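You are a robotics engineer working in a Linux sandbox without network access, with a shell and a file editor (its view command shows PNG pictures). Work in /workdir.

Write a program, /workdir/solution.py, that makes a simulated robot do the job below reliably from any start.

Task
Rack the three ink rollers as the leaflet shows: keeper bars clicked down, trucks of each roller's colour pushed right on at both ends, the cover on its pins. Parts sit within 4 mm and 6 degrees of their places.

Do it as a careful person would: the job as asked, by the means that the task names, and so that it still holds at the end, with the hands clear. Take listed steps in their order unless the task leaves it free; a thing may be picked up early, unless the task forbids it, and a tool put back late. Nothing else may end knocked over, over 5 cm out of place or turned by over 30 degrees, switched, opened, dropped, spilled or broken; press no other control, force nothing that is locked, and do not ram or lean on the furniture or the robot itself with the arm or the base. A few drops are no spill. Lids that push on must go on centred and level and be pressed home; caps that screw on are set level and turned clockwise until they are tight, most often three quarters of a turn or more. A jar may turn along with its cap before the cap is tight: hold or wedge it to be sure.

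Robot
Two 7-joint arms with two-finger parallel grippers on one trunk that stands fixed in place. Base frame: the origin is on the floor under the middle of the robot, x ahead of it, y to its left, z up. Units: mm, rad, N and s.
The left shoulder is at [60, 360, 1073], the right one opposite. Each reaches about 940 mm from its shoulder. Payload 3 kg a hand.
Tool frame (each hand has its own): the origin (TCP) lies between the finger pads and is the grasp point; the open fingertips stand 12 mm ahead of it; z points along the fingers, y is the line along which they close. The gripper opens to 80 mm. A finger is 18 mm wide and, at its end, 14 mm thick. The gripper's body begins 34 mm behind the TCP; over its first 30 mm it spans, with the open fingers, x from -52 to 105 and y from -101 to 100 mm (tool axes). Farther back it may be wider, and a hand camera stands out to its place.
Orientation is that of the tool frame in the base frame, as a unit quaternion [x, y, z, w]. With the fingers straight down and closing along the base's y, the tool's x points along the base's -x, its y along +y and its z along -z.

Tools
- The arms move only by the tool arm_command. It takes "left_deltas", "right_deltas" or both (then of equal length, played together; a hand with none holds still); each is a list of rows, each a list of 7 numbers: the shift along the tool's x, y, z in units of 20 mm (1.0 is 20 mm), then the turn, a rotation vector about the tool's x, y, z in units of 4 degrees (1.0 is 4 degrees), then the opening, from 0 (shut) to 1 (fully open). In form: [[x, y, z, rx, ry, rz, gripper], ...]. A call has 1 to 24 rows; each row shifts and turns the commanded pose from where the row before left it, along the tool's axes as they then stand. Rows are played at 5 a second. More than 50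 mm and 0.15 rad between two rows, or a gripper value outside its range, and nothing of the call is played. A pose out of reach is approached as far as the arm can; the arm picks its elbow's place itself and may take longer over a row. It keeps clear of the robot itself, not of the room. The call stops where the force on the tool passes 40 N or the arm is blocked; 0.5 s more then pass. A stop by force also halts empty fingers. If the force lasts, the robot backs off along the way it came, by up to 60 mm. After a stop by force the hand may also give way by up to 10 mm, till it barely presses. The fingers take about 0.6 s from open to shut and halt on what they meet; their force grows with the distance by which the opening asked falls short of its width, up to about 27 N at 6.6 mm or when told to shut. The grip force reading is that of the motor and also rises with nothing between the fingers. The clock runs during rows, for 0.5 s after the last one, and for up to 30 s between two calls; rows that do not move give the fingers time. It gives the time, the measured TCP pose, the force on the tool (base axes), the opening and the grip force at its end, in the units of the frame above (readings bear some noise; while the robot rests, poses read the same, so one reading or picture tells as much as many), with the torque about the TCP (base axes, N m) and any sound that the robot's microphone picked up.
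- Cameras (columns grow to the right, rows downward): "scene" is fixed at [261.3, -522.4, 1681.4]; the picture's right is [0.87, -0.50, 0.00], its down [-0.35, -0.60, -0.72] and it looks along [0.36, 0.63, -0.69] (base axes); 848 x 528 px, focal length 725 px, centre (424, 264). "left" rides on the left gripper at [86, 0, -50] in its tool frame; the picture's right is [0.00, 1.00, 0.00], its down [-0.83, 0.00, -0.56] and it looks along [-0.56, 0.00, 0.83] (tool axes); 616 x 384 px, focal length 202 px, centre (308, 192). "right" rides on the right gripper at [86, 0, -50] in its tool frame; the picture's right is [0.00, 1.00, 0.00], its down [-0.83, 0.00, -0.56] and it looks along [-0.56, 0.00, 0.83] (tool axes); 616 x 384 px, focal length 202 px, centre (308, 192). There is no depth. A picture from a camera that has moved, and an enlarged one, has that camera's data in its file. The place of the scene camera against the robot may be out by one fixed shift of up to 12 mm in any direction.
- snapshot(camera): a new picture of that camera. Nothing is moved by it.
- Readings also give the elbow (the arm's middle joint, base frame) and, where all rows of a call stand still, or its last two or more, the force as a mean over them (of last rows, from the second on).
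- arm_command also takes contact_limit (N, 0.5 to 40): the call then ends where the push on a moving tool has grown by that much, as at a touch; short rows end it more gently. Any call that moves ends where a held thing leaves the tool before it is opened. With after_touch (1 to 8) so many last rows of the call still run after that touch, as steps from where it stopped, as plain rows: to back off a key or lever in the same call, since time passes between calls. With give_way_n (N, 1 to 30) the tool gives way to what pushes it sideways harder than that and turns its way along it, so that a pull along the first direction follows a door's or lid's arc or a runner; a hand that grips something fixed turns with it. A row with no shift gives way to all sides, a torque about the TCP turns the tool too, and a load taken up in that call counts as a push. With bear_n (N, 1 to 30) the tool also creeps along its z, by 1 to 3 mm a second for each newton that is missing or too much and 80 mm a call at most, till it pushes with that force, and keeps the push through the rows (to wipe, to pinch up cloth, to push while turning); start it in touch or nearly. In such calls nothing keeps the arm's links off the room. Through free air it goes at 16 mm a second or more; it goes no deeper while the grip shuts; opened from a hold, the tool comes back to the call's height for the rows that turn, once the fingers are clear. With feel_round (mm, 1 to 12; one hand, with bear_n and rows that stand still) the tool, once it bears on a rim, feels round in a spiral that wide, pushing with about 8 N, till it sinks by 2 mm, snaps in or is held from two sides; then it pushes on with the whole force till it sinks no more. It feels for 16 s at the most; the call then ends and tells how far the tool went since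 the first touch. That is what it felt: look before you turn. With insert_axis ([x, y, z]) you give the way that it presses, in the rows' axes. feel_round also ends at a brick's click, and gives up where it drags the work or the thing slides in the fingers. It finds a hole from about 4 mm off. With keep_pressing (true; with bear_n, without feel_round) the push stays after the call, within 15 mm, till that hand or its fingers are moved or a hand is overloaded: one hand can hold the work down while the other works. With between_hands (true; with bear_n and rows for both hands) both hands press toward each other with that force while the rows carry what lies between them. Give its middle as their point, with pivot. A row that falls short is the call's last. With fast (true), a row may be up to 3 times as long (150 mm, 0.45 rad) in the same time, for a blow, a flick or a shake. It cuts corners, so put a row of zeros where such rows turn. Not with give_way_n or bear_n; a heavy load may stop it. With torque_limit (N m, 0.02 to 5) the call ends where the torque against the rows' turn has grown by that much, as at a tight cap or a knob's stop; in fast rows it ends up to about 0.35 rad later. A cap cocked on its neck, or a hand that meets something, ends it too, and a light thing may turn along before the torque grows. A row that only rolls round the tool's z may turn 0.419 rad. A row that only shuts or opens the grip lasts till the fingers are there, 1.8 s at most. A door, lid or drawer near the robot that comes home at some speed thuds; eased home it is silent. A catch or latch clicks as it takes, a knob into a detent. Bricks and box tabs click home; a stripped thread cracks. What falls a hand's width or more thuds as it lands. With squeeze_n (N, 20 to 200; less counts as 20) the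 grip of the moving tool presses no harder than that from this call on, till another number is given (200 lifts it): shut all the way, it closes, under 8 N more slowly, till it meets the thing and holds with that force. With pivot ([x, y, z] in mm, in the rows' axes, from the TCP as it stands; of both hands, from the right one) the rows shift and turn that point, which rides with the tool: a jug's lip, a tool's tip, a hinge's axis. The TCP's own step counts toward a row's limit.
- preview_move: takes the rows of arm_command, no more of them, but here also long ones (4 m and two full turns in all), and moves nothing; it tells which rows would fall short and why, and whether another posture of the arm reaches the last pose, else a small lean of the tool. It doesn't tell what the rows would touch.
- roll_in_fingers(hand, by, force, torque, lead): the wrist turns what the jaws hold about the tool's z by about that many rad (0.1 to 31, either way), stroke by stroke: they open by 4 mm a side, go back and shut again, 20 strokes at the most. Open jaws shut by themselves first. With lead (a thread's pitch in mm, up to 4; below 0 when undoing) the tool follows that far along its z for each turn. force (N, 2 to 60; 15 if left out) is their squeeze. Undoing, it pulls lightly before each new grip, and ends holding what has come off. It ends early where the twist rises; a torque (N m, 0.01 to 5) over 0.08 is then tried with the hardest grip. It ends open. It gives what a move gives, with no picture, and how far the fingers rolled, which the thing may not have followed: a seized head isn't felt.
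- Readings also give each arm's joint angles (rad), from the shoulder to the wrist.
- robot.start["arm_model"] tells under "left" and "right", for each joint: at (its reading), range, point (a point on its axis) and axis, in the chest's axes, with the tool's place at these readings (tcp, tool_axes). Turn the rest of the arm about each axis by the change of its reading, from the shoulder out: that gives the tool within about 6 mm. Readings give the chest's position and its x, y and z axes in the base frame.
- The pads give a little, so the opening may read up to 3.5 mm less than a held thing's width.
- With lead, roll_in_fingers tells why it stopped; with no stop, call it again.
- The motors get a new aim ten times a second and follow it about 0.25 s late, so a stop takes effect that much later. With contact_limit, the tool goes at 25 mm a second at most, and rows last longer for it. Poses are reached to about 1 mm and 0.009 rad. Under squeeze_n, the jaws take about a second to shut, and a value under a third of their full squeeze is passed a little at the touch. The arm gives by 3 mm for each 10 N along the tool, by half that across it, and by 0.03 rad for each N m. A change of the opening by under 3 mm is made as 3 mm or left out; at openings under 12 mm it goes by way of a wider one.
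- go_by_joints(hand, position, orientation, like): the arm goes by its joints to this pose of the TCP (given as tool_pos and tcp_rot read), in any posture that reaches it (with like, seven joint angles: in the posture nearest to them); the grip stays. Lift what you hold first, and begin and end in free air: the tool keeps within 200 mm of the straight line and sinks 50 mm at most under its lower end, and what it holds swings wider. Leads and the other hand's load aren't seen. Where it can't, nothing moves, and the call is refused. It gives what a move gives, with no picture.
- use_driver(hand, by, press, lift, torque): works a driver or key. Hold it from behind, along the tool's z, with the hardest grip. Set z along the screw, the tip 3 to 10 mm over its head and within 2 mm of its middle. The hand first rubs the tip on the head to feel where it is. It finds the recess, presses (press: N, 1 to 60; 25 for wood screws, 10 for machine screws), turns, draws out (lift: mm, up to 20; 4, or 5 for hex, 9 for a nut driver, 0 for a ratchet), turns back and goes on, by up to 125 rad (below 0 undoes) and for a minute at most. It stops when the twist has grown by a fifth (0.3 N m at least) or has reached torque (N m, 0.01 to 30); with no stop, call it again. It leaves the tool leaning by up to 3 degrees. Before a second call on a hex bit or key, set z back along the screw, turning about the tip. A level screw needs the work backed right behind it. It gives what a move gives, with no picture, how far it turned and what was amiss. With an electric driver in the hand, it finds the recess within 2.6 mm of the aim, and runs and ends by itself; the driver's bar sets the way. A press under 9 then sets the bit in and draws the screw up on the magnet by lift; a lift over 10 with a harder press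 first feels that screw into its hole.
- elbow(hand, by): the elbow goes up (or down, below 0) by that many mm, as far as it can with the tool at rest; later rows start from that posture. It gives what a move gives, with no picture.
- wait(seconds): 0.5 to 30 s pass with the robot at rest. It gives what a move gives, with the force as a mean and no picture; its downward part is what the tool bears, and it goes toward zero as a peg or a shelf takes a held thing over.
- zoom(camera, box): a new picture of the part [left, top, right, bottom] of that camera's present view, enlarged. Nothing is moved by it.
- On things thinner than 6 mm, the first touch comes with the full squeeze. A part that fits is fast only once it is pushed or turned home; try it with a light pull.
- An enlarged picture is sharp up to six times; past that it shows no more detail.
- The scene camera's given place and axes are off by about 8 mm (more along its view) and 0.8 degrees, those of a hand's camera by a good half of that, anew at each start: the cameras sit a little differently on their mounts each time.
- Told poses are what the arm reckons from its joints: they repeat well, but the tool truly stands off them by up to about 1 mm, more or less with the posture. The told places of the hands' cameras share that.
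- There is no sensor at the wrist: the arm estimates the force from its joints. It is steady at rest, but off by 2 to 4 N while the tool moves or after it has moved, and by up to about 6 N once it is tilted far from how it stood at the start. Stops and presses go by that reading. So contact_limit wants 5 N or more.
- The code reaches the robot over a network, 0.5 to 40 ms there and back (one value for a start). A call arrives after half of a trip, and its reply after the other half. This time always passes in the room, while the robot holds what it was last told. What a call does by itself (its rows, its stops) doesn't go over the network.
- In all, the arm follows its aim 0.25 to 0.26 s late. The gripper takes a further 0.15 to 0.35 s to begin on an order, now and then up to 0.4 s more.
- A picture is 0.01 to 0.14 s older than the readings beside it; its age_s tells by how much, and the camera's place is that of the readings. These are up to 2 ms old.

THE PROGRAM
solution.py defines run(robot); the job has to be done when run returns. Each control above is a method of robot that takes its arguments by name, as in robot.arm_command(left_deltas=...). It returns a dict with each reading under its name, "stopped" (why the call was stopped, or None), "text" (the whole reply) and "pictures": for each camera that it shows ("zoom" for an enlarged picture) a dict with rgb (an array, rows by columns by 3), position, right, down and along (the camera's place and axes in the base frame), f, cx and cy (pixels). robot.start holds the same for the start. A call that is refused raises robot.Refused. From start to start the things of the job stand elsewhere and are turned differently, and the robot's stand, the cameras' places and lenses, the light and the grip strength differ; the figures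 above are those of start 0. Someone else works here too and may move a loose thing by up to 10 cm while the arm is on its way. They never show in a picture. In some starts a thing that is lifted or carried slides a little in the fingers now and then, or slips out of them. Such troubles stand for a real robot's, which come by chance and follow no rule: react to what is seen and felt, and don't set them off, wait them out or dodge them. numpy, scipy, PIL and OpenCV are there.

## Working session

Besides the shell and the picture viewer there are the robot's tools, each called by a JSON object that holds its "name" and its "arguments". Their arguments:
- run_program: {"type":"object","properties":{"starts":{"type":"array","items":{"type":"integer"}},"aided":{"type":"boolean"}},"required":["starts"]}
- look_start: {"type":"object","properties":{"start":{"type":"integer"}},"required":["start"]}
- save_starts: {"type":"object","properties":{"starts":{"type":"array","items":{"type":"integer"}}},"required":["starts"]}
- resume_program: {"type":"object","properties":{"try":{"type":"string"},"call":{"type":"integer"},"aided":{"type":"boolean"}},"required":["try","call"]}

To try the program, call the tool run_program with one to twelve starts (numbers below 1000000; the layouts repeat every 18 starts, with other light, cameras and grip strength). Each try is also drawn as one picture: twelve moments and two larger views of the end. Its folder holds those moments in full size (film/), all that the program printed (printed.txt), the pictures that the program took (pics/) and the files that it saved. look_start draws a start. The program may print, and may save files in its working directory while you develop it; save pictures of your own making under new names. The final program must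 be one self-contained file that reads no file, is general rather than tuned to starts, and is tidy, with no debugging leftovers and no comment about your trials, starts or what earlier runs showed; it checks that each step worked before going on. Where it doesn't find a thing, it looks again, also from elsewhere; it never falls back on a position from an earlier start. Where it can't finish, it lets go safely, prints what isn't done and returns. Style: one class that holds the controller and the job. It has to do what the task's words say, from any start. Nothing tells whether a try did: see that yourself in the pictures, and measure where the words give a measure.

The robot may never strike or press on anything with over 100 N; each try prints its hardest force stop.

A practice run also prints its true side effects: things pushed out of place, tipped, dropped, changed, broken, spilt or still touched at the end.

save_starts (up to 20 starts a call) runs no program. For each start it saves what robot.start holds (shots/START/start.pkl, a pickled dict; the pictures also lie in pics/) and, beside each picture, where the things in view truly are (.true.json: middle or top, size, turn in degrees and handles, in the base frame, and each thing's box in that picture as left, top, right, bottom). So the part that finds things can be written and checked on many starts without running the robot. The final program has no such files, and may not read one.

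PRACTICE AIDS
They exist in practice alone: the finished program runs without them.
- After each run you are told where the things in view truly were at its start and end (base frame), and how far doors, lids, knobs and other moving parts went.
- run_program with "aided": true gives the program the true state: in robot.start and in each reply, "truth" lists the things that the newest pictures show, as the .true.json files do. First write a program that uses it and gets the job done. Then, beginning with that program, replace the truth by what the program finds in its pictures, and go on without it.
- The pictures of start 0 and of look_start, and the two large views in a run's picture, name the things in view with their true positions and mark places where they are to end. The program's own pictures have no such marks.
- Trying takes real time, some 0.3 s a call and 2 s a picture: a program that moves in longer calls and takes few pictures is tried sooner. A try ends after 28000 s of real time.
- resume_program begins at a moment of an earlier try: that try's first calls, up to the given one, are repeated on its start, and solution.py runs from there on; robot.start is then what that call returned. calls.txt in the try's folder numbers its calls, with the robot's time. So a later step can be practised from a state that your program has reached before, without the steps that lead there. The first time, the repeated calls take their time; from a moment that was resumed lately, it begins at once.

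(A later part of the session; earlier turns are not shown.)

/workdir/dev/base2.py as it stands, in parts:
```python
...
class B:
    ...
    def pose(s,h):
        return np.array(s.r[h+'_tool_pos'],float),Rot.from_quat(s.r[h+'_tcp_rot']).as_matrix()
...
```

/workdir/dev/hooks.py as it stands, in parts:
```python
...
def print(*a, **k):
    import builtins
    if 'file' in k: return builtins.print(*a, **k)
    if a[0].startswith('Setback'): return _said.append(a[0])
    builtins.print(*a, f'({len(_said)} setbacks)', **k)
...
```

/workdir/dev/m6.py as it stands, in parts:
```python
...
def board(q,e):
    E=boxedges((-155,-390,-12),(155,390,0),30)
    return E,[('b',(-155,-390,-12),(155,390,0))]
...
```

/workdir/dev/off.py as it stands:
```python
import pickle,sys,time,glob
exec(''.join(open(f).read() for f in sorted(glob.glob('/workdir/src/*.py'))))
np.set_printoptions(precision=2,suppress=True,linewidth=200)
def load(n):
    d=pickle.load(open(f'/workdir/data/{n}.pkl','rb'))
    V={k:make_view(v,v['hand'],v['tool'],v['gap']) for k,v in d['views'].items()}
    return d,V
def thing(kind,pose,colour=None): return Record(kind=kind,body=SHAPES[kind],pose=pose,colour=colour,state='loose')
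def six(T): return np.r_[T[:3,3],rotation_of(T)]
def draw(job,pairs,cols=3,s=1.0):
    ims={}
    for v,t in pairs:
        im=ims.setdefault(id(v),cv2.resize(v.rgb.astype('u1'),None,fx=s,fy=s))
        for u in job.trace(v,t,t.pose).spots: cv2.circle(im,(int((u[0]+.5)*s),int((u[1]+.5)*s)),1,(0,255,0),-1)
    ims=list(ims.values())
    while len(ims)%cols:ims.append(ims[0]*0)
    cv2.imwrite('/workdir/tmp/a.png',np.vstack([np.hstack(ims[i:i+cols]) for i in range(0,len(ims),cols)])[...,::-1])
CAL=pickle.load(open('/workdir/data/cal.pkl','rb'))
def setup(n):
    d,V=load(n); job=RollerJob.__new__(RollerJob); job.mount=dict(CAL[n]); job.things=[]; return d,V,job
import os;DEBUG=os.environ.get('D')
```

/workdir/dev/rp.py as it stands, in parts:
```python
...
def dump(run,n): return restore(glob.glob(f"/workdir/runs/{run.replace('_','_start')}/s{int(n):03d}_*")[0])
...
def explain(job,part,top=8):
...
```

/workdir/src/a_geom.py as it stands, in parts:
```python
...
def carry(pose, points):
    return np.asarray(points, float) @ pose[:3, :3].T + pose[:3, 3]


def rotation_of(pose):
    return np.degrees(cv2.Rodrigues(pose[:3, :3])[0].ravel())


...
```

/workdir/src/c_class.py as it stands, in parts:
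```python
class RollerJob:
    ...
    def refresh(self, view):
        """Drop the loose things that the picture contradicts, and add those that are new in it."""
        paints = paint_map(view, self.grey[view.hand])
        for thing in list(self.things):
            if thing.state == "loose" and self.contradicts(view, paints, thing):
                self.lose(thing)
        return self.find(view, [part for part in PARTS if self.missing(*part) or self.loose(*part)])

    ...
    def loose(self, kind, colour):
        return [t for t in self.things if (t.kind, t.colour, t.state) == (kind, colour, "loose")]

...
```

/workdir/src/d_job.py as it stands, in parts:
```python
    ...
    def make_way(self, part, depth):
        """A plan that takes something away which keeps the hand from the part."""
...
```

```bash
cd /workdir && sed -n 271,521p src/d_job.py; cat mk.sh; cat dev/drops.py
```

```text
        self.follow(part.hand, steps(self.aim[part.hand], backed(self.aim[part.hand], back), 12))

    def measure_held(self):
        """Measure how the part sits in the fingers."""
        part = self.held
        tool, meant = self.tool(part.hand), inv(part.grasp.pose)
        view = self.look(part.hand, bounds(part.body, tool @ meant, 16))
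        tilts = (0, -5, 5) if part.kind == "roller" else (0, -8, 8, -16, 16)
        slides = sorted(product((0, -4, 4, -8, 8, -12, 12), (0, 4, -4, 8), tilts), key=norm)
        starts = [tool @ part.grip] + [tool @ shift(x, 0, z) @ turn(y=tilt) @ meant for x, z, tilt in slides[1:]]
        pose, score = self.best_fit([(view, part)], starts, doubt(PLAY[part.kind], tool), 0.55,
                                    lambda fitted: close(fitted, tool @ meant, 14, 1.8 * tilts[-1]))
        if score < 0.38:
            raise RuntimeError(f"the {part.kind} can't be made out in the fingers")
        part.pose, part.grip = pose, inv(tool) @ pose

    def move_rack(self, pose):
        self.rack.pose = pose
        for task in self.tasks:
            if task.thing:
                task.thing.pose = pose @ task.seat

    def measure_rack(self, hand):
        """Measure where the rack stands now, in a wide search if it is lost. Returns how far it has moved."""
        before, (reach, yaws) = self.rack.pose, (120, range(-24, 25, 3)) if self.rack_lost else (12, (0, -4, 4))
        view = self.look(hand, bounds(self.rack.body, before, reach + 12))
        starts = [pose @ turn(z=yaw) for pose in around(before, (reach, reach), 6) for yaw in yaws]
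        if self.rack_lost:
            starts = self.scan(view, np.array(starts))
            self.move_rack(starts[0])
        pose, score = self.best_fit([(view, self.rack)], starts, doubt((3, 3, 0.7, 0.05, 0.05, 1.5)), 0.55)
        self.rack_lost = self.rack_lost + 1 if score < 0.42 else 0
        self.move_rack(before if self.rack_lost else pose)
        if self.rack_lost:
            raise RuntimeError("the rack isn't where it was")
        return distance(pose, before)

    def put_down(self, goal):
        """Set the held part down on the table, feeling for anything that may lie there."""
        part = self.held
        self.travel(part.hand, shift(z=50) @ goal @ inv(part.grip))
        if self.push(part.hand, -UP, 38, 8, 3) and part.pose[2, 3] > goal[2, 3] + 14:
            self.clues.append(goal[:3, 3])
            raise RuntimeError(f"something lies where the {part.kind} was to be put down")
        self.push(part.hand, -UP, 20, 6, 1.5)
        self.release(50)
        axis = part.pose[:3, np.abs(part.pose[2, :3]).argmax()]
        part.pose = nudged(part.pose, np.r_[0, 0, 0, np.degrees(np.cross(axis * np.sign(axis[2]), UP))])
        part.pose[2, 3] += self.ground(part.pose[:3, 3]) - carry(part.pose, part.body.points)[:, 2].min()

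    def drive_home(self, task):
        """Push the held part along its way into the seat. Returns whether it got there."""
        part, way = self.held, self.rack.pose[:3, :3] @ task.way

        def short():
            return (self.rack.pose @ task.seat - part.pose)[:3, 3] @ way

        ahead, narrows = ENTRY[task.kind]
        if short() > ahead - narrows:
            self.push(part.hand, way, short() - ahead + narrows, 8, 1.5)
        if short() > ahead - narrows + 2.5:
            return False
        self.sounds.clear()
        if short() > 4:
            self.push(part.hand, way, short() - 3, 12, 3)
        if short() > 5.5 or task.kind == "truck":
            return short() <= 5.5
        if task.kind == "bar":
            for limit in (28, 36):
                for _ in range(6):
                    if "snap" not in "".join(self.sounds) and self.push(part.hand, way, 3, limit, 0.75):
                        break
            return "snap" in "".join(self.sounds)
        self.push(part.hand, way, short() + (5 if task.kind == "cover" else 2.5), 14, 1)
        return short() < 3.5

    def seat(self, task, goal):
        """Bring the held part into its seat."""
        part, hand, spin = self.held, self.held.hand, inv(self.rack.pose) @ goal

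        def entry(sideways=(0, 0)):
            offset = np.dot(sideways, [(1, 0, 0), np.cross(task.way, (1, 0, 0))]) - ENTRY[task.kind][0] * task.way
            return self.rack.pose @ shift(*offset) @ spin @ inv(part.grip)

        for sideways in RETRIES:
            self.over_rack(hand, lambda: shift(z=35) @ entry())
            self.follow(hand, steps(self.aim[hand], shift(z=30) @ entry(sideways), 12))
            if self.push(hand, -UP, 30, 12, 5):
                self.clues.insert(0, part.pose[:3, 3])
                raise RuntimeError(f"something lies in the way of {task.name}")
            self.line_up(hand, entry(sideways), 20 if task.kind == "truck" else 60)
            start = self.aim[hand]
            if self.drive_home(task):
                return
            self.follow(hand, steps(self.aim[hand], start, 5))
        raise RuntimeError(f"{task.name} won't go into its seat")

    def over_rack(self, hand, pose_of):
        """Bring the hand to a pose that depends on the rack's, and measure its load and the rack from there."""
        for _ in range(3):
            self.travel(hand, pose_of())
            if self.held:
                self.measure_held()
            if self.measure_rack(hand) < 10:
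                break

    def press_on(self, task):
        """Push a truck along its shaft, right up to the rack's wall."""
        options = [(*self.easiest(hand, ASTRIDE, self.seats(task), np.inf, self.things, task.thing), hand)
                   for hand in HANDS]
        cost, pose, hand = min(options, key=lambda option: option[0])
        if pose is None:
            raise RuntimeError(f"there is no clear way to {task.name}")
        beyond = inv(self.rack.pose) @ pose @ ASTRIDE.pose
        task.thing.hand, self.opening[hand] = hand, 60.0
        self.over_rack(hand, lambda: shift(z=35) @ self.rack.pose @ beyond)
        self.opening[hand] = ASTRIDE.opening
        self.line_up(hand, self.rack.pose @ beyond)
        self.push(hand, self.rack.pose[:3, :3] @ task.way, 20, 8, 1.5)
        self.follow(hand, steps(self.aim[hand], self.rack.pose @ beyond, 6))
        self.opening[hand] = 60.0
        self.follow(hand, steps(self.aim[hand], shift(z=35) @ self.aim[hand], 12))

    def offset_from_seat(self, task):
        """Measure a part at its seat. Returns its offset in the seat's frame, or None if it isn't seen there."""
        part, seat = task.thing, self.rack.pose @ task.seat
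        view = self.look(part.hand, bounds(part.body, seat, 20))
        starts = [shift(*-out * self.rack.pose[:3, :3] @ task.way) @ seat for out in range(0, ENTRY[task.kind][0], 4)]
        spread = (0.7, 2, 0.5, 1, 1, 1) if task.kind in ("roller", "truck") else (1, 1, 1.5, 0.7, 0.7, 0.7)
        part.pose, score = self.best_fit([(view, part)], starts, doubt(spread, seat), FAIR)
        if score < 0.35 or self.contradicts(view, paint_map(view, self.grey[part.hand]), part):
            return None
        return inv(seat) @ part.pose

    def confirm(self, task):
        """See that the part is in its seat. If it isn't, it counts as loose again."""
        for _ in range(2 if task.kind == "truck" else 1):
            if task.kind == "truck":
                self.press_on(task)
            offset = self.offset_from_seat(task)
            if offset is not None and norm(offset[:3, 3]) < 3 and angle(offset[:3, 1], (0, 1, 0)) < 4.5:
                task.thing.pose, task.done = self.rack.pose @ task.seat, True
                return
        self.lose(task.thing)
        task.thing = None
        raise RuntimeError(f"{task.name} isn't in its seat")

    def recover(self):
        """Draw both hands up, put down what is held, and look for what has been lost."""
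        for hand in HANDS:
            self.aim[hand] = self.tool(hand)
            if self.raised(self.aim[hand])[2, 3] > self.aim[hand][2, 3]:
                self.play(hand, steps(self.aim[hand], backed(self.aim[hand], 60), 15))
        if self.held:
            part = self.held
            goal = self.easiest(part.hand, part.grasp, self.rests([part]), np.inf, without(self.things, part))[1]
            part.grip, part.setbacks = inv(part.grasp.pose), part.setbacks + 1
            if goal is None or part.setbacks > 2:
                self.push(part.hand, -UP, 200, 8, 4)
                self.release(50)
                self.lose(part)
            else:
                self.put_down(goal)
        if self.rack_lost:
            self.opening["left"] = 80.0
            above = self.rack.pose @ shift(z=240) @ turn(z=-45 * ((self.rack_lost - 1) % 4)) @ DOWN
            self.travel("left", self.within_reach("left", above))
            self.measure_rack("left")
        mislaid, self.mislaid = self.mislaid, []
        for part, yaw in product(mislaid, (0, 90, -90)):
            if self.missing(part.kind, part.colour) > 0:
                self.survey(part.pose[:3, 3], yaw)

    # ------------------------------------------------------------ the job

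    def attempt(self, action):
        """Do an action from a safe start, and report what goes wrong in it."""
        try:
            self.recover()
            action()
        except (RuntimeError, self.robot.Refused) as trouble:
            print(f"Setback: {trouble}.")

    def persist(self, tries, done, action):
        """Repeat an action till its end is reached. Returns whether it is."""
        for _ in range(tries):
            if done():
                break
            self.attempt(action)
        return done()

    def move_out(self):
        """Bring an awkward part to the free table."""
        parts = self.awkward()
        if parts:
            plan = self.approach(parts, None)
            self.take(plan)
            self.put_down(plan.goal)

    def advance(self):
        """Take a part for the first open task to its seat, or one move nearer to it."""
        task = next(task for task in self.tasks if not task.done)
        task.tries += 1
        if not task.thing:
            if not self.loose(task.kind, task.colour) or task.tries in (2, 6):
                self.search(task.kind, task.colour)
            if not self.loose(task.kind, task.colour):
                raise LookupError(f"{task.name} is nowhere to be seen")
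            first = self.in_the_way(task) or 1 < task.tries < 8 and self.awkward()
            plan = self.approach(first or self.loose(task.kind, task.colour), task)
            if plan.final and self.entered(plan.part, task):
                self.pinch(plan.hand, plan.part, plan.start, plan.grasp)
                self.drive_home(task)
            else:
                self.take(plan)
                if not plan.final:
                    return self.put_down(plan.goal)
                self.seat(task, plan.goal)
            self.release(55)
            plan.part.state, task.thing = "seated", plan.part
        self.confirm(task)

    def work(self):
        if not self.persist(3, lambda: self.tasks, self.get_ready):
            return
        for x, y in SWEEP[2::-1]:
            self.attempt(lambda: self.survey(carry(self.board.pose, (x, y, 0))))
        self.persist(12, lambda: not (self.held or self.mislaid or self.awkward()), self.move_out)
        # A truck that goes on at the right can draw its roller along, so those at the left are pressed on again.
        left_trucks = [task for task in self.tasks if task.kind == "truck" and task.seat[1, 3] > 0]
        for task in self.tasks[:-1] + left_trucks + self.tasks[-1:]:
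            task.done, self.shunned = False, []
            if not self.persist(16, lambda: task.done, self.advance):
                return

    def parked(self):
        return not self.held and all(distance(self.tool(hand), PARK[hand]) < 20 for hand in HANDS)

    def run(self):
        try:
            self.work()
        except LookupError as missing:
            print(f"Giving up: {missing}.")
        finally:
            self.persist(5, self.parked, lambda: [self.park(hand) for hand in HANDS])
        undone = [task.name for task in self.tasks if not task.done] if self.tasks else ["the whole job"]
        print("Not done: " + ", ".join(undone) + "." if undone else "The rollers are racked and covered.")


def run(robot):
    RollerJob(robot).run()
#!/bin/bash
cd /workdir; cat src/*.py > solution.py
[ -n "$1" ] && cat dev/hooks.py >> solution.py
[ "$1" = drops ] && cat dev/drops.py >> solution.py
python3 -c "import ast;ast.parse(open('solution.py').read())"; wc -l solution.py

# ======== dev: random drops
_play = _J.play
_D = Record(rng=None, at=None, left=5)
def _pinch2(self, r, *a):
    if _D.rng is None: _D.rng = np.random.default_rng(int(np.asarray(self.robot.start['pictures']['scene']['rgb']).sum()))
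    chance = {'truck': .3, 'roller': .4, 'bar': .45, 'cover': .6}[self.held.kind]
    _D.at = self.reading['time_s'] + _D.rng.uniform(1.2, 10) if (_D.left or self.held.kind == 'cover') and _D.rng.random() < chance else None
_wrap('pinch', _pinch2)
def _play2(self, hand, poses, **o):
    if self.held and self.held.hand == hand and _D.at is not None and self.reading['time_s'] + .2 * len(poses) > _D.at:
        k = max(1, int((_D.at - self.reading['time_s']) / .2)); _D.at = None; _D.left = max(0, _D.left - 1)
        rows = self.rows(hand, poses[:k + 2])
        for r in rows[-3:]: r[6] = min(1, (self.held.width + 12) / 80)
        for i in range(0, len(rows), 24): self.reading = self.robot.arm_command(**{hand + '_deltas': rows[i:i + 24]}, **o)
        self.aim[hand] = self.tool(hand); _p(self, 'INJECT', self.held.kind, carry(inv(self.rack.pose), self.tool(hand)[:3, 3]))
        return _play(self, hand, [self.aim[hand]] * 5)
    return _play(self, hand, poses, **o)
_J.play = _play2
```

```bash
cd /workdir && ./mk.sh drops && cp -r src src_v3
```

```text
1834 solution.py
```

{"name": "run_program", "arguments": {"starts": [127,128,132,133,134,135], "aided": true}}

```text
start 127: the program ran to its end; ended at 854 s after 531 calls; force stops 0; side effects: none; picture: runs/031_start127/film.png
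truly, at the start (base frame, mm): black ink roller middle [647.0, 484.0, 773.0], turned 0.0 degrees; black roller truck middle [726.0, 33.0, 766.0], turned 26.0 degrees; black roller truck middle [774.0, -65.0, 766.0], turned -90.0 degrees; red ink roller middle [647.0, 424.0, 773.0], turned 0.0 degrees; red roller truck middle [721.0, -65.0, 766.0], turned -90.0 degrees; red roller truck middle [774.0, -115.0, 766.0], turned -90.0 degrees; blue ink roller middle [647.0, 544.0, 773.0], turned 0.0 degrees; blue roller truck middle [721.0, -115.0, 766.0], turned -90.0 degrees; blue roller truck middle [775.0, 30.0, 766.0], turned 31.0 degrees; dust cover middle [592.0, -70.0, 774.0], turned -90.0 degrees; keeper bar middle [732.0, 210.0, 762.0], turned 0.0 degrees; keeper bar middle [777.0, 210.0, 762.0], turned 0.0 degrees; roller rack middle [602.0, 210.0, 789.0], turned -90.0 degrees; roller board middle [647.0, 210.0, 757.0], turned -90.0 degrees
truly, at the end (base frame, mm): black ink roller middle [546.0, 211.0, 808.0], turned -90.0 degrees; black roller truck middle [546.0, 112.0, 807.0], turned 90.0 degrees; black roller truck middle [546.0, 307.0, 807.0], turned 90.0 degrees; red ink roller middle [602.0, 211.0, 808.0], turned -90.0 degrees; red roller truck middle [602.0, 307.0, 807.0], turned -90.0 degrees; red roller truck middle [601.0, 112.0, 807.0], turned -90.0 degrees; blue ink roller middle [658.0, 210.0, 808.0], turned -90.0 degrees; blue roller truck middle [658.0, 112.0, 807.0], turned -90.0 degrees; blue roller truck middle [658.0, 308.0, 807.0], turned -90.0 degrees; dust cover middle [602.0, 209.0, 844.0], turned -90.0 degrees; keeper bar middle [602.0, 293.0, 829.0], turned -90.0 degrees; keeper bar middle [602.0, 126.0, 829.0], turned -90.0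 degrees; roller rack middle [602.0, 210.0, 789.0], turned -90.0 degrees
The rollers are racked and covered. (5 setbacks)
time 854 cpu 65 (5 setbacks)

start 128: the program ran to its end; ended at 559 s after 232 calls; force stops 0; side effects: none; picture: runs/031_start128/film.png
truly, at the start (base frame, mm): black ink roller middle [697.0, 484.0, 773.0], turned 0.0 degrees; black roller truck middle [771.0, -15.0, 766.0], turned -90.0 degrees; black roller truck middle [824.0, -65.0, 766.0], turned -90.0 degrees; red ink roller middle [697.0, 424.0, 773.0], turned 0.0 degrees; red roller truck middle [771.0, -65.0, 766.0], turned -90.0 degrees; red roller truck middle [824.0, -115.0, 766.0], turned -90.0 degrees; blue ink roller middle [697.0, 544.0, 773.0], turned 0.0 degrees; blue roller truck middle [771.0, -115.0, 766.0], turned -90.0 degrees; blue roller truck middle [799.0, 87.0, 766.0], turned 175.0 degrees; dust cover middle [642.0, -70.0, 774.0], turned -90.0 degrees; keeper bar middle [782.0, 210.0, 762.0], turned 0.0 degrees; keeper bar middle [827.0, 210.0, 762.0], turned 0.0 degrees; roller rack middle [652.0, 210.0, 789.0], turned -90.0 degrees; roller board middle [697.0, 210.0, 757.0], turned -90.0 degrees; roller leaflet middle [972.0, 198.0, 873.0], turned -92.0 degrees
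truly, at the end (base frame, mm): black ink roller middle [690.0, 467.0, 773.0], turned 0.0 degrees; black roller truck middle [771.0, -15.0, 766.0], turned -90.0 degrees; black roller truck middle [824.0, -65.0, 766.0], turned -90.0 degrees; red ink roller middle [697.0, 424.0, 773.0], turned 0.0 degrees; red roller truck middle [771.0, -65.0, 766.0], turned -90.0 degrees; red roller truck middle [824.0, -115.0, 766.0], turned -90.0 degrees; blue ink roller middle [697.0, 544.0, 773.0], turned 0.0 degrees; blue roller truck middle [771.0, -115.0, 766.0], turned -90.0 degrees; blue roller truck middle [442.0, 74.0, 754.0], turned 180.0 degrees; dust cover middle [642.0, -70.0, 774.0], turned -90.0 degrees; keeper bar middle [782.0, 210.0, 762.0], turned 0.0 degrees; keeper bar middle [827.0, 210.0, 762.0], turned 0.0 degrees; roller rack middle [652.0, 210.0, 789.0], turned -90.0 degrees
Not done: the black roller, the red roller, the blue roller, the left keeper bar, the right keeper bar, the left black truck, the left red truck, the left blue truck, the right black truck, the right red truck, the right blue truck, the cover. (16 setbacks)
time 559 cpu 126 (16 setbacks)

start 132: the program ran to its end; ended at 385 s after 205 calls; force stops 0; side effects: none; picture: runs/031_start132/film.png
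truly, at the start (base frame, mm): black ink roller middle [647.0, 434.0, 773.0], turned 0.0 degrees; black roller truck middle [753.0, -3.0, 766.0], turned 174.0 degrees; black roller truck middle [775.0, -128.0, 767.0], turned -149.0 degrees; red ink roller middle [647.0, 374.0, 773.0], turned 0.0 degrees; red roller truck middle [722.0, -101.0, 766.0], turned 20.0 degrees; red roller truck middle [776.0, -165.0, 766.0], turned -90.0 degrees; blue ink roller middle [647.0, 494.0, 773.0], turned 0.0 degrees; blue roller truck middle [723.0, -165.0, 766.0], turned -90.0 degrees; blue roller truck middle [787.0, -12.0, 766.0], turned 30.0 degrees; dust cover middle [592.0, -120.0, 774.0], turned -90.0 degrees; keeper bar middle [732.0, 160.0, 762.0], turned 0.0 degrees; keeper bar middle [777.0, 160.0, 762.0], turned 0.0 degrees; roller rack middle [602.0, 160.0, 789.0], turned -90.0 degrees; roller board middle [647.0, 160.0, 757.0], turned -90.0 degrees
truly, at the end (base frame, mm): black ink roller middle [582.0, 414.0, 778.0], turned 24.0 degrees; black roller truck middle [753.0, -3.0, 766.0], turned 173.0 degrees; black roller truck middle [775.0, -128.0, 766.0], turned -157.0 degrees; red ink roller middle [512.0, 473.0, 773.0], turned -20.0 degrees; red roller truck middle [722.0, -101.0, 766.0], turned 20.0 degrees; red roller truck middle [393.0, -153.0, 754.0], turned 180.0 degrees; blue ink roller middle [647.0, 494.0, 773.0], turned 0.0 degrees; blue roller truck middle [723.0, -165.0, 766.0], turned -90.0 degrees; blue roller truck middle [386.0, 206.0, 754.0], turned -179.0 degrees; dust cover middle [592.0, -120.0, 774.0], turned -90.0 degrees; keeper bar middle [732.0, 160.0, 762.0], turned 0.0 degrees; keeper bar middle [777.0, 160.0, 762.0], turned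 0.0 degrees; roller rack middle [602.0, 160.0, 789.0], turned -90.0 degrees
Not done: the black roller, the red roller, the blue roller, the left keeper bar, the right keeper bar, the left black truck, the left red truck, the left blue truck, the right black truck, the right red truck, the right blue truck, the cover. (19 setbacks)
time 385 cpu 82 (19 setbacks)

start 133: the program ran to its end; ended at 966 s after 595 calls; force stops 0; side effects: none; picture: runs/031_start133/film.png
truly, at the start (base frame, mm): black ink roller middle [697.0, 484.0, 773.0], turned 0.0 degrees; black roller truck middle [799.0, 4.0, 767.0], turned 124.0 degrees; black roller truck middle [825.0, -65.0, 766.0], turned -90.0 degrees; red ink roller middle [697.0, 424.0, 773.0], turned 0.0 degrees; red roller truck middle [747.0, -62.0, 766.0], turned -171.0 degrees; red roller truck middle [825.0, -115.0, 766.0], turned -90.0 degrees; blue ink roller middle [697.0, 544.0, 773.0], turned 0.0 degrees; blue roller truck middle [772.0, -115.0, 766.0], turned -90.0 degrees; blue roller truck middle [834.0, 66.0, 766.0], turned 97.0 degrees; dust cover middle [642.0, -70.0, 774.0], turned -90.0 degrees; keeper bar middle [782.0, 210.0, 762.0], turned 0.0 degrees; keeper bar middle [830.0, 292.0, 759.0], turned 89.0 degrees; roller rack middle [652.0, 210.0, 789.0], turned -90.0 degrees; roller board middle [697.0, 210.0, 757.0], turned -90.0 degrees
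truly, at the end (base frame, mm): black ink roller middle [599.0, 211.0, 808.0], turned -90.0 degrees; black roller truck middle [600.0, 113.0, 807.0], turned -90.0 degrees; black roller truck middle [598.0, 308.0, 807.0], turned -90.0 degrees; red ink roller middle [655.0, 212.0, 808.0], turned -90.0 degrees; red roller truck middle [655.0, 308.0, 807.0], turned 90.0 degrees; red roller truck middle [655.0, 113.0, 807.0], turned -90.0 degrees; blue ink roller middle [711.0, 212.0, 808.0], turned -90.0 degrees; blue roller truck middle [711.0, 308.0, 807.0], turned 91.0 degrees; blue roller truck middle [711.0, 113.0, 807.0], turned 90.0 degrees; dust cover middle [656.0, 210.0, 844.0], turned -90.0 degrees; keeper bar middle [654.0, 294.0, 829.0], turned 90.0 degrees; keeper bar middle [656.0, 127.0, 829.0], turned -90.0 degrees; roller rack middle [655.0, 210.0, 789.0], turned -90.0 degrees
The rollers are racked and covered. (7 setbacks)
time 966 cpu 71 (7 setbacks)

start 134: the program ran to its end; ended at 1191 s after 694 calls; force stops 0; side effects: none; picture: runs/031_start134/film.png
truly, at the start (base frame, mm): black ink roller middle [647.0, 434.0, 773.0], turned 0.0 degrees; black roller truck middle [705.0, 6.0, 766.0], turned 114.0 degrees; black roller truck middle [774.0, -115.0, 766.0], turned -90.0 degrees; red ink roller middle [647.0, 374.0, 773.0], turned 0.0 degrees; red roller truck middle [721.0, -115.0, 766.0], turned -90.0 degrees; red roller truck middle [774.0, -165.0, 766.0], turned -90.0 degrees; blue ink roller middle [647.0, 494.0, 773.0], turned 0.0 degrees; blue roller truck middle [721.0, -165.0, 766.0], turned -90.0 degrees; blue roller truck middle [758.0, 20.0, 766.0], turned 73.0 degrees; dust cover middle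 [592.0, -120.0, 774.0], turned -90.0 degrees; keeper bar middle [732.0, 160.0, 762.0], turned 0.0 degrees; keeper bar middle [777.0, 160.0, 762.0], turned 0.0 degrees; roller rack middle [602.0, 160.0, 789.0], turned -90.0 degrees; roller board middle [647.0, 160.0, 757.0], turned -90.0 degrees; roller leaflet middle [918.0, 168.0, 873.0], turned -90.0 degrees
truly, at the end (base frame, mm): black ink roller middle [546.0, 160.0, 808.0], turned -90.0 degrees; black roller truck middle [546.0, 257.0, 807.0], turned -90.0 degrees; black roller truck middle [546.0, 62.0, 807.0], turned -90.0 degrees; red ink roller middle [602.0, 161.0, 808.0], turned -90.0 degrees; red roller truck middle [602.0, 257.0, 807.0], turned 90.0 degrees; red roller truck middle [602.0, 62.0, 807.0], turned -90.0 degrees; blue ink roller middle [658.0, 161.0, 808.0], turned -90.0 degrees; blue roller truck middle [658.0, 258.0, 807.0], turned 90.0 degrees; blue roller truck middle [658.0, 62.0, 807.0], turned -90.0 degrees; dust cover middle [602.0, 160.0, 844.0], turned -90.0 degrees; keeper bar middle [602.0, 243.0, 829.0], turned 90.0 degrees; keeper bar middle [602.0, 76.0, 829.0], turned -90.0 degrees; roller rack middle [602.0, 160.0, 789.0], turned -90.0 degrees
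The rollers are racked and covered. (9 setbacks)
time 1191 cpu 97 (9 setbacks)

start 135: the program ran to its end; ended at 893 s after 564 calls; force stops 0; side effects: none; picture: runs/031_start135/film.png
truly, at the start (base frame, mm): black ink roller middle [647.0, 434.0, 773.0], turned 0.0 degrees; black roller truck middle [733.0, 10.0, 766.0], turned -16.0 degrees; black roller truck middle [774.0, -115.0, 766.0], turned -90.0 degrees; red ink roller middle [647.0, 374.0, 773.0], turned 0.0 degrees; red roller truck middle [721.0, -115.0, 766.0], turned -90.0 degrees; red roller truck middle [774.0, -165.0, 766.0], turned -90.0 degrees; blue ink roller middle [647.0, 494.0, 773.0], turned 0.0 degrees; blue roller truck middle [721.0, -165.0, 766.0], turned -90.0 degrees; blue roller truck middle [773.0, -31.0, 766.0], turned -27.0 degrees; dust cover middle [592.0, -120.0, 774.0], turned -90.0 degrees; keeper bar middle [732.0, 160.0, 762.0], turned 0.0 degrees; keeper bar middle [777.0, 160.0, 762.0], turned 0.0 degrees; roller rack middle [602.0, 160.0, 789.0], turned -90.0 degrees; roller board middle [647.0, 160.0, 757.0], turned -90.0 degrees; roller leaflet middle [927.0, 160.0, 873.0], turned -90.0 degrees
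truly, at the end (base frame, mm): black ink roller middle [546.0, 159.0, 808.0], turned -90.0 degrees; black roller truck middle [546.0, 257.0, 807.0], turned -90.0 degrees; black roller truck middle [546.0, 62.0, 807.0], turned -90.0 degrees; red ink roller middle [602.0, 160.0, 808.0], turned -90.0 degrees; red roller truck middle [602.0, 257.0, 807.0], turned -90.0 degrees; red roller truck middle [602.0, 62.0, 807.0], turned 90.0 degrees; blue ink roller middle [658.0, 161.0, 808.0], turned -90.0 degrees; blue roller truck middle [658.0, 62.0, 807.0], turned -90.0 degrees; blue roller truck middle [658.0, 257.0, 807.0], turned -90.0 degrees; dust cover middle [603.0, 161.0, 844.0], turned -90.0 degrees; keeper bar middle [602.0, 243.0, 829.0], turned 90.0 degrees; keeper bar middle [602.0, 76.0, 829.0], turned -90.0 degrees; roller rack middle [602.0, 160.0, 789.0], turned -90.0 degrees
The rollers are racked and covered. (4 setbacks)
time 893 cpu 85 (4 setbacks)
```

```bash
cd /workdir && cat dev/ev.sh; cat dev/lg.sh; dev/ev.sh 031_128 031_132 | cut -c1-200 | head -90
```

```text
#!/bin/bash
# events of runs
for d in "$@"; do echo "== $d"; grep -E "INJECT|RAISE|left the tool|passed its limit|blocked|\] see [0-9]+ [a-z]|preview" /workdir/runs/${d/_/_start}/log.txt | awk 'NR>3 || !/\] see /' | sed -E 's/ cpu[0-9]+//; s/stopped in row/row/; s/ \(the readings.*//; s/ +/ /g; s/\[ /[/g; s/\.[0-9]//g; s/RAISE/R/; s/slipped out of the fingers/slip/' | grep -v "R [a-z_]* the [a-z]* slip" | cut -c1-${W:-140}; done
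#!/bin/bash
# lg.sh run pattern before after
f=$(ls -d /workdir/runs/$1*|tail -1)/log.txt
grep -n -m${5:-1} -B${3:-8} -A${4:-4} -E "$2" $f | sed -E 's/ cpu[0-9]+//; s/stopped in row/row/; s/the force on the tool changed by as much as was asked.*got/touch/; s/the commanded pose.*one//; s/ +/ /g' | cut -c1-${W:-190}
== 031_128
[109s] ! row 6 (left hand): the held thing left the tool; the commanded pose is now the measured one None
[114s] see 6 black roller [34. 255 20] err[0 -0 -0];
[140s] R choose there is no clear way to take the roller
[145s] see 7 black roller [34 255 20] err[0 -1 -0];
[172s] R choose there is no clear way to take the roller
[177s] see 8 black roller [34 256 21] err[1 -1 0. ];
[200s] R choose there is no clear way to take the roller
[205s] see 9 black roller [34 255 21. ] err[1 -2 0. ];
[231s] R choose there is no clear way to take the roller
[236s] see 10 black roller [35 256 21. ] err[1 -1 -0. ];
[260s] R choose there is no clear way to take the roller
[265s] see 11 black roller [35 256 21] err[1. -1 0. ];
[292s] R choose there is no clear way to take the roller
[297s] see 12 black roller [36. 256 21] err[1 -1 0];
[320s] R choose there is no clear way to take the roller
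[325s] see 13 black roller [35 256 21. ] err[1 -1 0. ];
[348s] R choose there is no clear way to take the roller
[354s] see 14 black roller [36 255 21. ] err[1 -2 -0. ];
[376s] R choose there is no clear way to take the roller
[381s] see 15 black roller [36 256. 21] err[1 -2. 0];
[405s] R choose there is no clear way to take the roller
[410s] see 16 black roller [37 256. 21] err[1 -2. 0];
[434s] R choose there is no clear way to take the roller
[439s] see 17 black roller [38 255 20] err[1. -2 -0];
[461s] R choose there is no clear way to take the roller
[466s] see 18 black roller [38 256 20] err[1 -1 -0];
[489s] R choose there is no clear way to take the roller
[494s] see 19 black roller [38 256 20] err[1 -1 -0];
[518s] R choose there is no clear way to take the roller
[523s] see 20 black roller [39 255 21] err[0 -2 0];
[549s] R choose there is no clear way to take the roller
[554s] see 21 black roller [40. 256 20] err[1 -1 -0];
== 031_132
[81s] INJECT truck [-205 -128 18]
[87s] see 5 blue truck [-138 -127 -5. ] err[0 -0 0];
[147s] INJECT truck [-219 -40 51]
[162s] see 8 blue truck [-280 -40 -4] err[0 -0 0];
[187s] INJECT truck [-220 -220 50]
[197s] see 10 blue truck [-245 -219 -4] err[1. -0 0];
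[283s] ! row 7 (left hand): the held thing left the tool; the commanded pose is now the measured one None
[292s] see 15 black roller [-18 252. 19] err[2 0 -6. ];
[317s] INJECT roller [-106. 276 84]
[323s] see 17 red roller [-90 313 20] err[1 0 -0];
[323s] R choose there is no clear way to take the bar
[330s] see 18 brass bar [129 0 -0] err[0 0 0];
[330s] R choose there is no clear way to take the bar
[334s] see 19 brass bar [174 0 -0] err[0 -0. 0];
[334s] R choose there is no clear way to take the bar
[338s] see 20 brass bar [129 0 -0] err[0 -0 0];
[338s] R choose there is no clear way to take the bar
[342s] see 21 brass bar [174 0 -0] err[0 0 0];
[342s] R choose there is no clear way to take the bar
[346s] see 22 brass bar [129 0 -0] err[0 -0. 0];
[346s] R choose there is no clear way to take the roller
[351s] see 23 black roller [-20 254. 24] err[0 -0 -1. ];
[351s] R choose there is no clear way to take the roller
[354s] see 24 black roller [-20 253 24] err[0 -0 -1];
[354s] R choose there is no clear way to take the roller
[357s] see 25 black roller [-20 254 25. ] err[0 0 -0];
[357s] R choose there is no clear way to take the roller
[361s] see 26 black roller [-20 254 25] err[0 -0. -0];
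[361s] R choose there is no clear way to take the roller
[365s] see 27 black roller [-20 253 24] err[0 -0 -0];
[365s] R choose there is no clear way to take the roller
[368s] see 28 black roller [-20 254. 25] err[0 -0 -0];
[368s] R choose there is no clear way to take the roller
[372s] see 29 black roller [-20 254 25] err[0 0 -0];
[372s] R choose there is no clear way to take the roller
[376s] see 30 black roller [-20 254 25. ] err[0 -0. -0];
[376s] R choose there is no clear way to take the roller
[380s] see 31 black roller [-20 254. 24] err[0 -0 -1];
```

```bash
cd /workdir && cat dev/rp.py; W=220 dev/lg.sh 031_start128 "left the tool" 14 40
```

```text
exec(open('/workdir/dev/off.py').read())
import zlib
def restore(f):
    v,st=pickle.loads(zlib.decompress(open(f,'rb').read()))
    job=RollerJob.__new__(RollerJob); vars(job).update(st)
    v.rgb=cv2.imdecode(v.png,1).astype(np.float32); v.tones=cv2.GaussianBlur(16*np.sqrt(v.rgb+4),(0,0),.8)
    v.fingers=Record(body=hand_shape(v.gap),pose=v.tool)
    for t in job.things: t.body=SHAPES[t.kind]
    job.robot=Record(Refused=KeyError); [vars(t).setdefault('tries',1) for t in job.tasks]; return job,v
def dump(run,n): return restore(glob.glob(f"/workdir/runs/{run.replace('_','_start')}/s{int(n):03d}_*")[0])
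def terr(job,t,pose=None):
    c=carry(t.pose if pose is None else pose,[0,0,{'cover':14,'bar':10.5,'rack':37}.get(t.kind,0)])
    cand=[c-x['centre'] for x in job.truth if x['name'].endswith(t.kind) and (t.kind in('bar','cover','rack') or t.colour in x['name'])]
    return min(cand,key=norm) if cand else np.full(3,99.)
COL={"grey":(128,128,128),"wood":(120,70,30),"green":(0,160,0),"pale":(255,255,200),"black":(0,0,0),"red":(255,0,0),"blue":(0,0,255),"brass":(255,200,0)}
def pm(v,grey):
    p=paint_map(v,grey); o=np.zeros(p.shape+(3,),'u1')
    for k,c in COL.items(): o[p==k]=c
    return o
def tile(ims,c=3,s=.8):
    ims=[cv2.resize(np.pad(i[:384,:616],((0,max(0,384-i.shape[0])),(0,max(0,616-i.shape[1])),(0,0))),None,fx=s,fy=s,interpolation=cv2.INTER_AREA) for i in ims]
    while len(ims)%c: ims.append(ims[0]*0)
    cv2.imwrite('/workdir/tmp/a.png',np.vstack([np.hstack(ims[i:i+c]) for i in range(0,len(ims),c)])[...,::-1])
def marks(job,v,t,pose=None,s=1):
    pose=t.pose if pose is None else pose
    tr=job.trace(v,t,pose); o,c=edge_profiles(v,tr.spots,tr.normals,5); f,pk=nearest_edges(o,c,np.full(len(c),1.5))
    sc=norm(tr.by_camera[:,:3],axis=1).mean(); ok=(contrast_along([tr],f)<pk/2)&(np.abs(f)<np.clip(sc/4,1,2))
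    im=cv2.resize(v.rgb.astype('u1'),None,fx=s,fy=s)
    for u,k in zip(tr.spots,ok): cv2.circle(im,(int((u[0]+.5)*s),int((u[1]+.5)*s)),1,(0,255,0) if k else (255,0,255),-1)
    return im
def label(im,txt): cv2.putText(im,txt,(4,16),0,.55,(255,255,0),2); return im
def explain(job,part,top=8):
    out=[]
    rests=job.rests([part]); print(len(rests),'rests')
    for gi,g in enumerate(GRASPS[part.kind]):
        for h in HANDS:
            best=None
            for p in twins(part.kind,part.pose):
                st=job.strain(h,p@g.pose)
                if st==np.inf: continue
                r=[(job.room(h,p,g,[t],part),t.colour+' '+t.kind) for t in job.things]+[(job.room(h,p,g,[]),'floor')]
                r=min(r[::-1],key=lambda x:x[0])
                if best is None or r[0]>best[0]: best=(*r,st,angle(-UP,(p@g.pose)[:3,2]),job.heading(h,p@g.pose)[0])
            if best: out.append((*best,gi,h,job.easiest(h,g,rests,np.inf,without(job.things,part))[0]))
    for o in sorted(out,key=lambda o:-o[0])[:top]: print('room %.1f %s strain %.1f tilt %.0f yaw %.0f g%d %s goal %.1f'%o)
4-[36s] cal right [ 4.7 3.1 -6.8 -0.2 0.6 0.4] [652.3 208.9 752. 0. 0. 0.1] err[ 0.3 -1.1 0.5]
5-[40s] see 1 black cover [ -10.9 -279.7 8.2] err[-0.1 -0.7 0.2]; black truck [ 118.5 -224.5 14.5] err[ 0.1 -0.4 0.5]; black truck [ 170.8 -275.5 14.6] err[-0.4 -1.3 0.5]; red truck [ 118.2 -275.5 14.5] err[-0. -1.3 0.5]
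6-[50s] see 2 brass bar [130.9 -0.5 0.1] err[ 1.1 -1.3 0.6]; brass bar [175.9 -0.5 0.1] err[ 1.1 -1.2 0.6];
7-[54s] see 3 black roller [ 46.8 274.4 21.2] err[ 1.6 -0.6 0.2]; red roller [ 46.8 214.5 21.2] err[ 1.6 -0.5 0.2]; blue roller [ 46.8 334.1 20.9] err[ 1.4 -0.9 -0.1];
8-[54s] plan blue truck left stage cost 24.5 g2 [803.7 85.8 770.9] yaw -6 tilt 1 [447.9 77.1 758.7] yaw 0 tilt 0
9-[65s] see 4
10-[65s] plan blue truck left stage cost 23.1 g2 [803.6 84.8 771.5] yaw -5 tilt 1 [447.9 77.1 758.7] yaw 0 tilt 0
11-[77s] pinched 27.0
12-[86s] ! row 11 (left hand): touch None
13-[92s] put down
14-[95s] plan black roller left final cost 1.7 g0 [698.6 483.4 773.2] yaw 0 tilt 0 [596.3 208.8 808. ] yaw -90 tilt 0
15-[100s] see 5
16-[100s] plan black roller left final cost 0.3 g0 [698.1 483.3 772.9] yaw 0 tilt 0 [596.3 208.8 808. ] yaw -90 tilt 0
17-[108s] pinched 27.5
18:[109s] ! row 6 (left hand): the held thing left the tool; 
19-[111s] lose black roller [673.1 416.8 821.3]
20-[111s] RAISE travel the roller slipped out of the fingers
21-[114s] see 6 black roller [ 34. 255.3 20.6] err[ 0.8 -0.7 -0.4];
22-[114s] SHOVE left top [ 34. 255.3 47.3] tilt 0 [ 0.5 25. 0. ]
23-[131s] ! row 22 (left hand): touch None
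24-[140s] lose black roller [685.8 464.3 772.6]
25-[140s] RAISE choose there is no clear way to take the roller
26-[145s] see 7 black roller [ 34.1 255.7 20.7] err[ 0.9 -1.3 -0.3];
27-[145s] SHOVE left top [ 34.1 255.7 47.4] tilt 0 [-0. 25. 0.]
28-[163s] ! row 24 (left hand): touch None
29-[172s] lose black roller [685.9 464.7 772.7]
30-[172s] RAISE choose there is no clear way to take the roller
31-[177s] see 8 black roller [ 34.5 256.1 21.1] err[ 1.3 -1.9 0. ];
32-[177s] SHOVE left top [ 34.5 256.1 48.3] tilt 0 [-0.1 25. 0. ]
33-[191s] ! row 24 (left hand): touch None
34-[200s] lose black roller [686.3 465.1 773. ]
35-[200s] RAISE choose there is no clear way to take the roller
36-[205s] see 9 black roller [ 34.9 255.7 21. ] err[ 1.7 -2.3 0. ];
37-[205s] SHOVE left top [ 34.9 255.7 48. ] tilt 0 [-0. 25. 0.]
38-[222s] ! row 23 (left hand): touch None
39-[231s] lose black roller [686.7 464.7 773. ]
40-[231s] RAISE choose there is no clear way to take the roller
41-[236s] see 10 black roller [ 35.4 256.3 21. ] err[ 1.2 -1.7 -0. ];
42-[236s] SHOVE left top [ 35.4 256.3 47.9] tilt 0 [-0.1 25. 0. ]
43-[251s] ! row 24 (left hand): touch None
44-[260s] lose black roller [687.2 465.3 773. ]
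45-[260s] RAISE choose there is no clear way to take the roller
46-[265s] see 11 black roller [ 35.2 256.1 21.1] err[ 1. -1.9 0. ];
47-[265s] SHOVE left top [ 35.2 256.1 48.2] tilt 0 [-0.1 25. 0. ]
48-[283s] ! row 24 (left hand): touch None
49-[292s] lose black roller [687. 465.1 773. ]
50-[292s] RAISE choose there is no clear way to take the roller
51-[297s] see 12 black roller [ 36. 256.7 21.1] err[ 1.8 -1.3 0.1];
52-[297s] SHOVE left top [ 36. 256.7 48.3] tilt 0 [ 0.2 25. 0. ]
53-[312s] ! row 23 (left hand): touch None
54-[320s] lose black roller [687.8 465.7 773.1]
55-[320s] RAISE choose there is no clear way to take the roller
56-[325s] see 13 black roller [ 35.9 256.7 21. ] err[ 1.7 -1.3 0. ];
57-[325s] SHOVE left top [ 35.9 256.7 48. ] tilt 0 [ 0.2 25. 0. ]
58-[340s] ! row 23 (left hand): touch None
```

View /workdir/runs/031_start132/film.png

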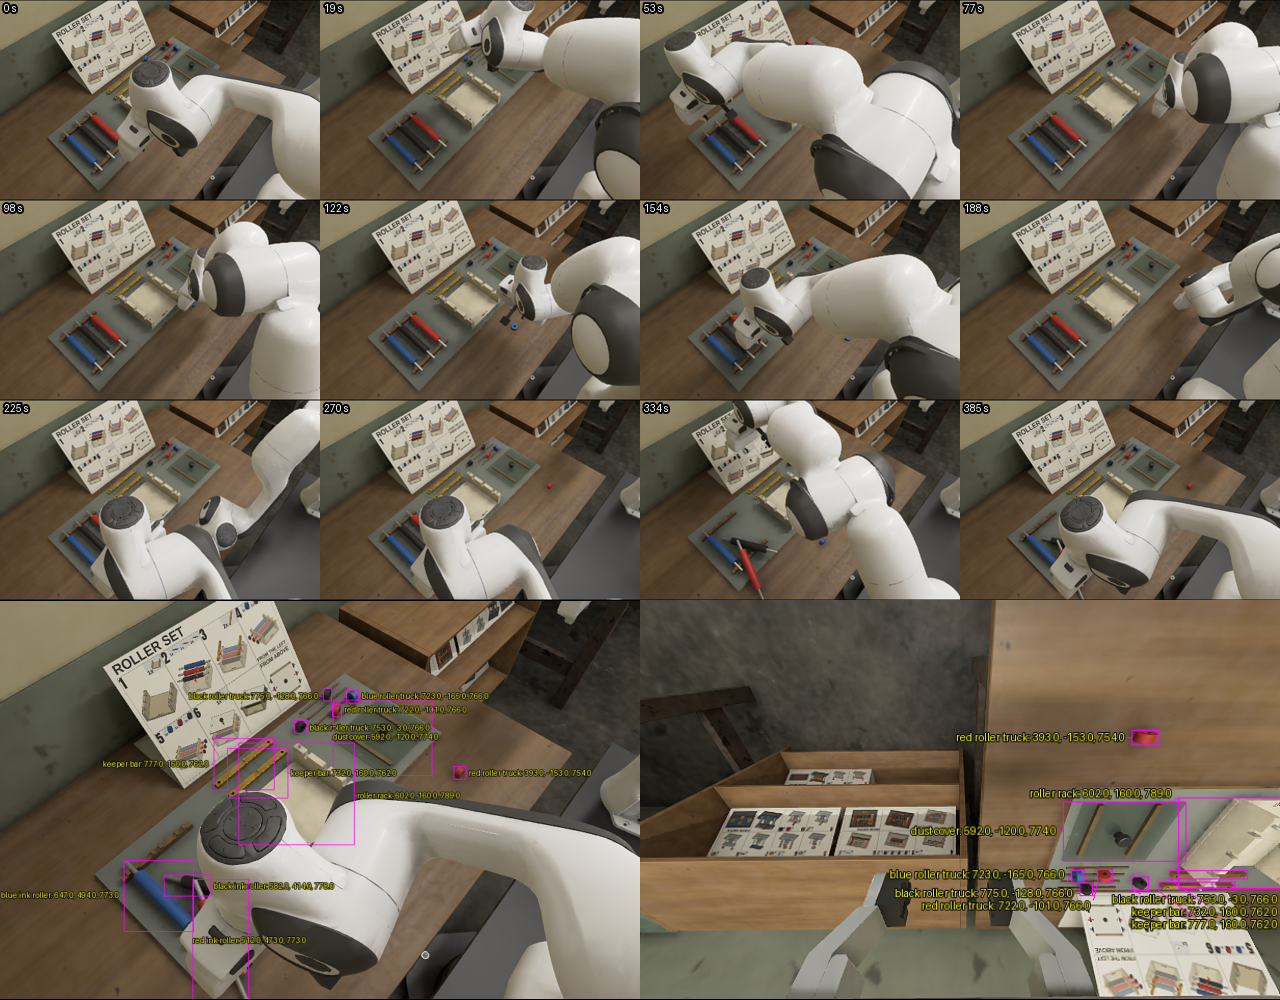

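```bash
cd /workdir && export OMP_NUM_THREADS=1 && cat > dev/t21.py <<'E'
exec(open('/workdir/dev/rp.py').read())
import sys,time
job,v=dump(sys.argv[1],sys.argv[2])
job.refresh(v)
for t in job.things: print(t.colour,t.kind,t.state,np.round(carry(inv(job.board.pose),t.pose[:3,3]),1),np.round(rotation_of(t.pose)))
print('clues',job.clues)
for ink in sys.argv[3:]:
    for p in job.loose('roller',ink):
        print(ink); explain(job,p,5)
        t0=time.time(); pl=job.make_way(p,2); print('make_way',pl.cost,getattr(getattr(pl,'part',0),'colour',0),time.time()-t0)
E
python3 dev/t21.py 031_128 6 black red blue; python3 dev/t21.py 031_132 23 black red blue
```

```text
pale rack fixed [-45.7   1.6  -0.7] [0. 0. 0.]
grey board fixed [-0.  0.  0.] [ 0. -0.  0.]
pale leaflet fixed [176.8  -9.5  -6.2] [ -1. -60.  -2.]
black cover loose [ -56.4 -278.1    7.8] [-0. -0. -0.]
black truck loose [  72.9 -222.8   13.8] [ 1. -0.  2.]
black truck loose [ 125.4 -273.8   13.8] [-2.  0. -2.]
red truck loose [  72.7 -273.7   13.8] [-2.  0. -2.]
red truck loose [ 125.6 -323.4   13.9] [-1.  0. -1.]
blue truck loose [-256.  -128.8    2.4] [ 0. -0. 90.]
brass bar loose [85.2  1.3 -0.8] [ 0. -0.  0.]
brass bar loose [130.2   1.3  -0.8] [ 0. -0.  0.]
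red roller loose [  0.9 216.1  20.3] [ 0.  0. 90.]
blue roller loose [  0.9 335.8  19.9] [ 0.  0. 90.]
black roller loose [-11.9 256.9  19.7] [ 0.  0. 89.]
clues [array([673.1, 416.8, 821.3])]
black
8 rests
room -3.0 floor strain 8.9 tilt 36 yaw -5 g4 left goal 18.2
room -3.6 floor strain 9.0 tilt 36 yaw 2 g2 left goal 18.2
room -6.6 floor strain 10.2 tilt 41 yaw -9 g9 left goal 21.2
room -7.4 floor strain 10.4 tilt 42 yaw 7 g7 left goal 21.2
room -8.9 floor strain 10.2 tilt 41 yaw -9 g8 left goal 23.8
make_way inf 0 0.903855562210083
red
8 rests
room -2.6 floor strain 11.3 tilt 36 yaw -176 g2 left goal 18.2
room -2.6 floor strain 8.9 tilt 36 yaw 4 g4 left goal 18.2
room -6.3 floor strain 11.9 tilt 41 yaw -172 g7 left goal 21.2
room -6.3 floor strain 10.3 tilt 41 yaw 8 g9 left goal 21.2
room -7.1 pale rack strain 6.3 tilt 25 yaw -0 g1 left goal 15.0
make_way inf 0 0.7968897819519043
blue
10 rests
room 3.0 floor strain 0.1 tilt 0 yaw 0 g0 left goal 15.0
room 3.0 floor strain 0.1 tilt 0 yaw 0 g1 left goal 15.0
room 3.0 floor strain 3.1 tilt 12 yaw 0 g2 left goal 18.2
room 3.0 floor strain 3.1 tilt 12 yaw 0 g3 left goal 18.0
room 3.0 floor strain 2.9 tilt 12 yaw 0 g4 left goal 18.2
make_way inf 0 0.026416301727294922
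pale rack fixed [-44.2  -0.4  -0.2] [ 0.  0. -0.]
grey board fixed [-0.  0.  0.] [ 0. -0.  0.]
pale leaflet fixed [182.4 -75.2  -6.1] [ -0. -60.  -1.]
black cover loose [ -54.9 -280.9    7.8] [ -0.   0. 180.]
black truck loose [ 127.6 -289.5   14.2] [  1.   1. 114.]
black truck loose [ 106.5 -164.2   13.5] [-1. -1. 80.]
red truck loose [  74.7 -262.4   13.9] [ -1.  -1. 111.]
red truck loose [-254.4 -309.6    2.5] [-0. -0. 90.]
blue truck loose [  75.5 -326.2   14. ] [ 0. -0. -1.]
blue roller loose [  1.  334.4  20.3] [ 0.  0. 90.]
blue truck loose [-255.8   49.9    2.2] [ 0.  0. 90.]
red roller loose [-133.1  313.6   20.2] [-12.  -9.  69.]
brass bar loose [130.4  -0.6  -0.6] [ 0. -0.  0.]
brass bar loose [85.7 -0.6 -0.6] [ 0. -0.  0.]
black roller loose [-64.  253.6  24.5] [  6.  10. 113.]
clues [array([497.3, 436.6, 837.1]), array([537.6, 372.5, 917.9]), array([391.48, -60.22, 795.92]), array([391.76, 119.91, 796.98]), array([392.81,  30.99, 767.89])]
black
0 rests
room -1.7 floor strain 9.9 tilt 40 yaw 24 g2 left goal inf
room -1.7 floor strain 9.9 tilt 40 yaw -156 g4 left goal inf
room -2.1 floor strain 10.2 tilt 41 yaw 23 g3 left goal inf
room -2.1 floor strain 10.2 tilt 41 yaw -157 g5 left goal inf
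room -8.9 floor strain 11.7 tilt 43 yaw -170 g7 left goal inf
make_way inf 0 0.007613658905029297
red
4 rests
room 0.4 blue roller strain 0.5 tilt 2 yaw -20 g3 left goal 18.0
room 0.1 blue roller strain 0.5 tilt 2 yaw -20 g2 left goal 18.1
room -0.3 blue roller strain 3.5 tilt 14 yaw -20 g1 left goal 15.0
room -0.4 black roller strain 2.7 tilt 11 yaw -20 g7 left goal 21.2
room -1.2 blue roller strain 6.8 tilt 27 yaw -21 g5 left goal 18.0
make_way inf 0 0.04542183876037598
blue
0 rests
room 3.0 floor strain 4.0 tilt 16 yaw 0 g1 left goal inf
room 2.4 grey board strain 4.9 tilt 20 yaw 2 g5 left goal inf
room 2.3 grey board strain 5.0 tilt 20 yaw -1 g3 left goal inf
room 1.4 black roller strain 6.3 tilt 25 yaw 0 g7 left goal inf
room 1.3 black roller strain 6.3 tilt 25 yaw 0 g6 left goal inf
make_way inf 0 0.007720232009887695
```

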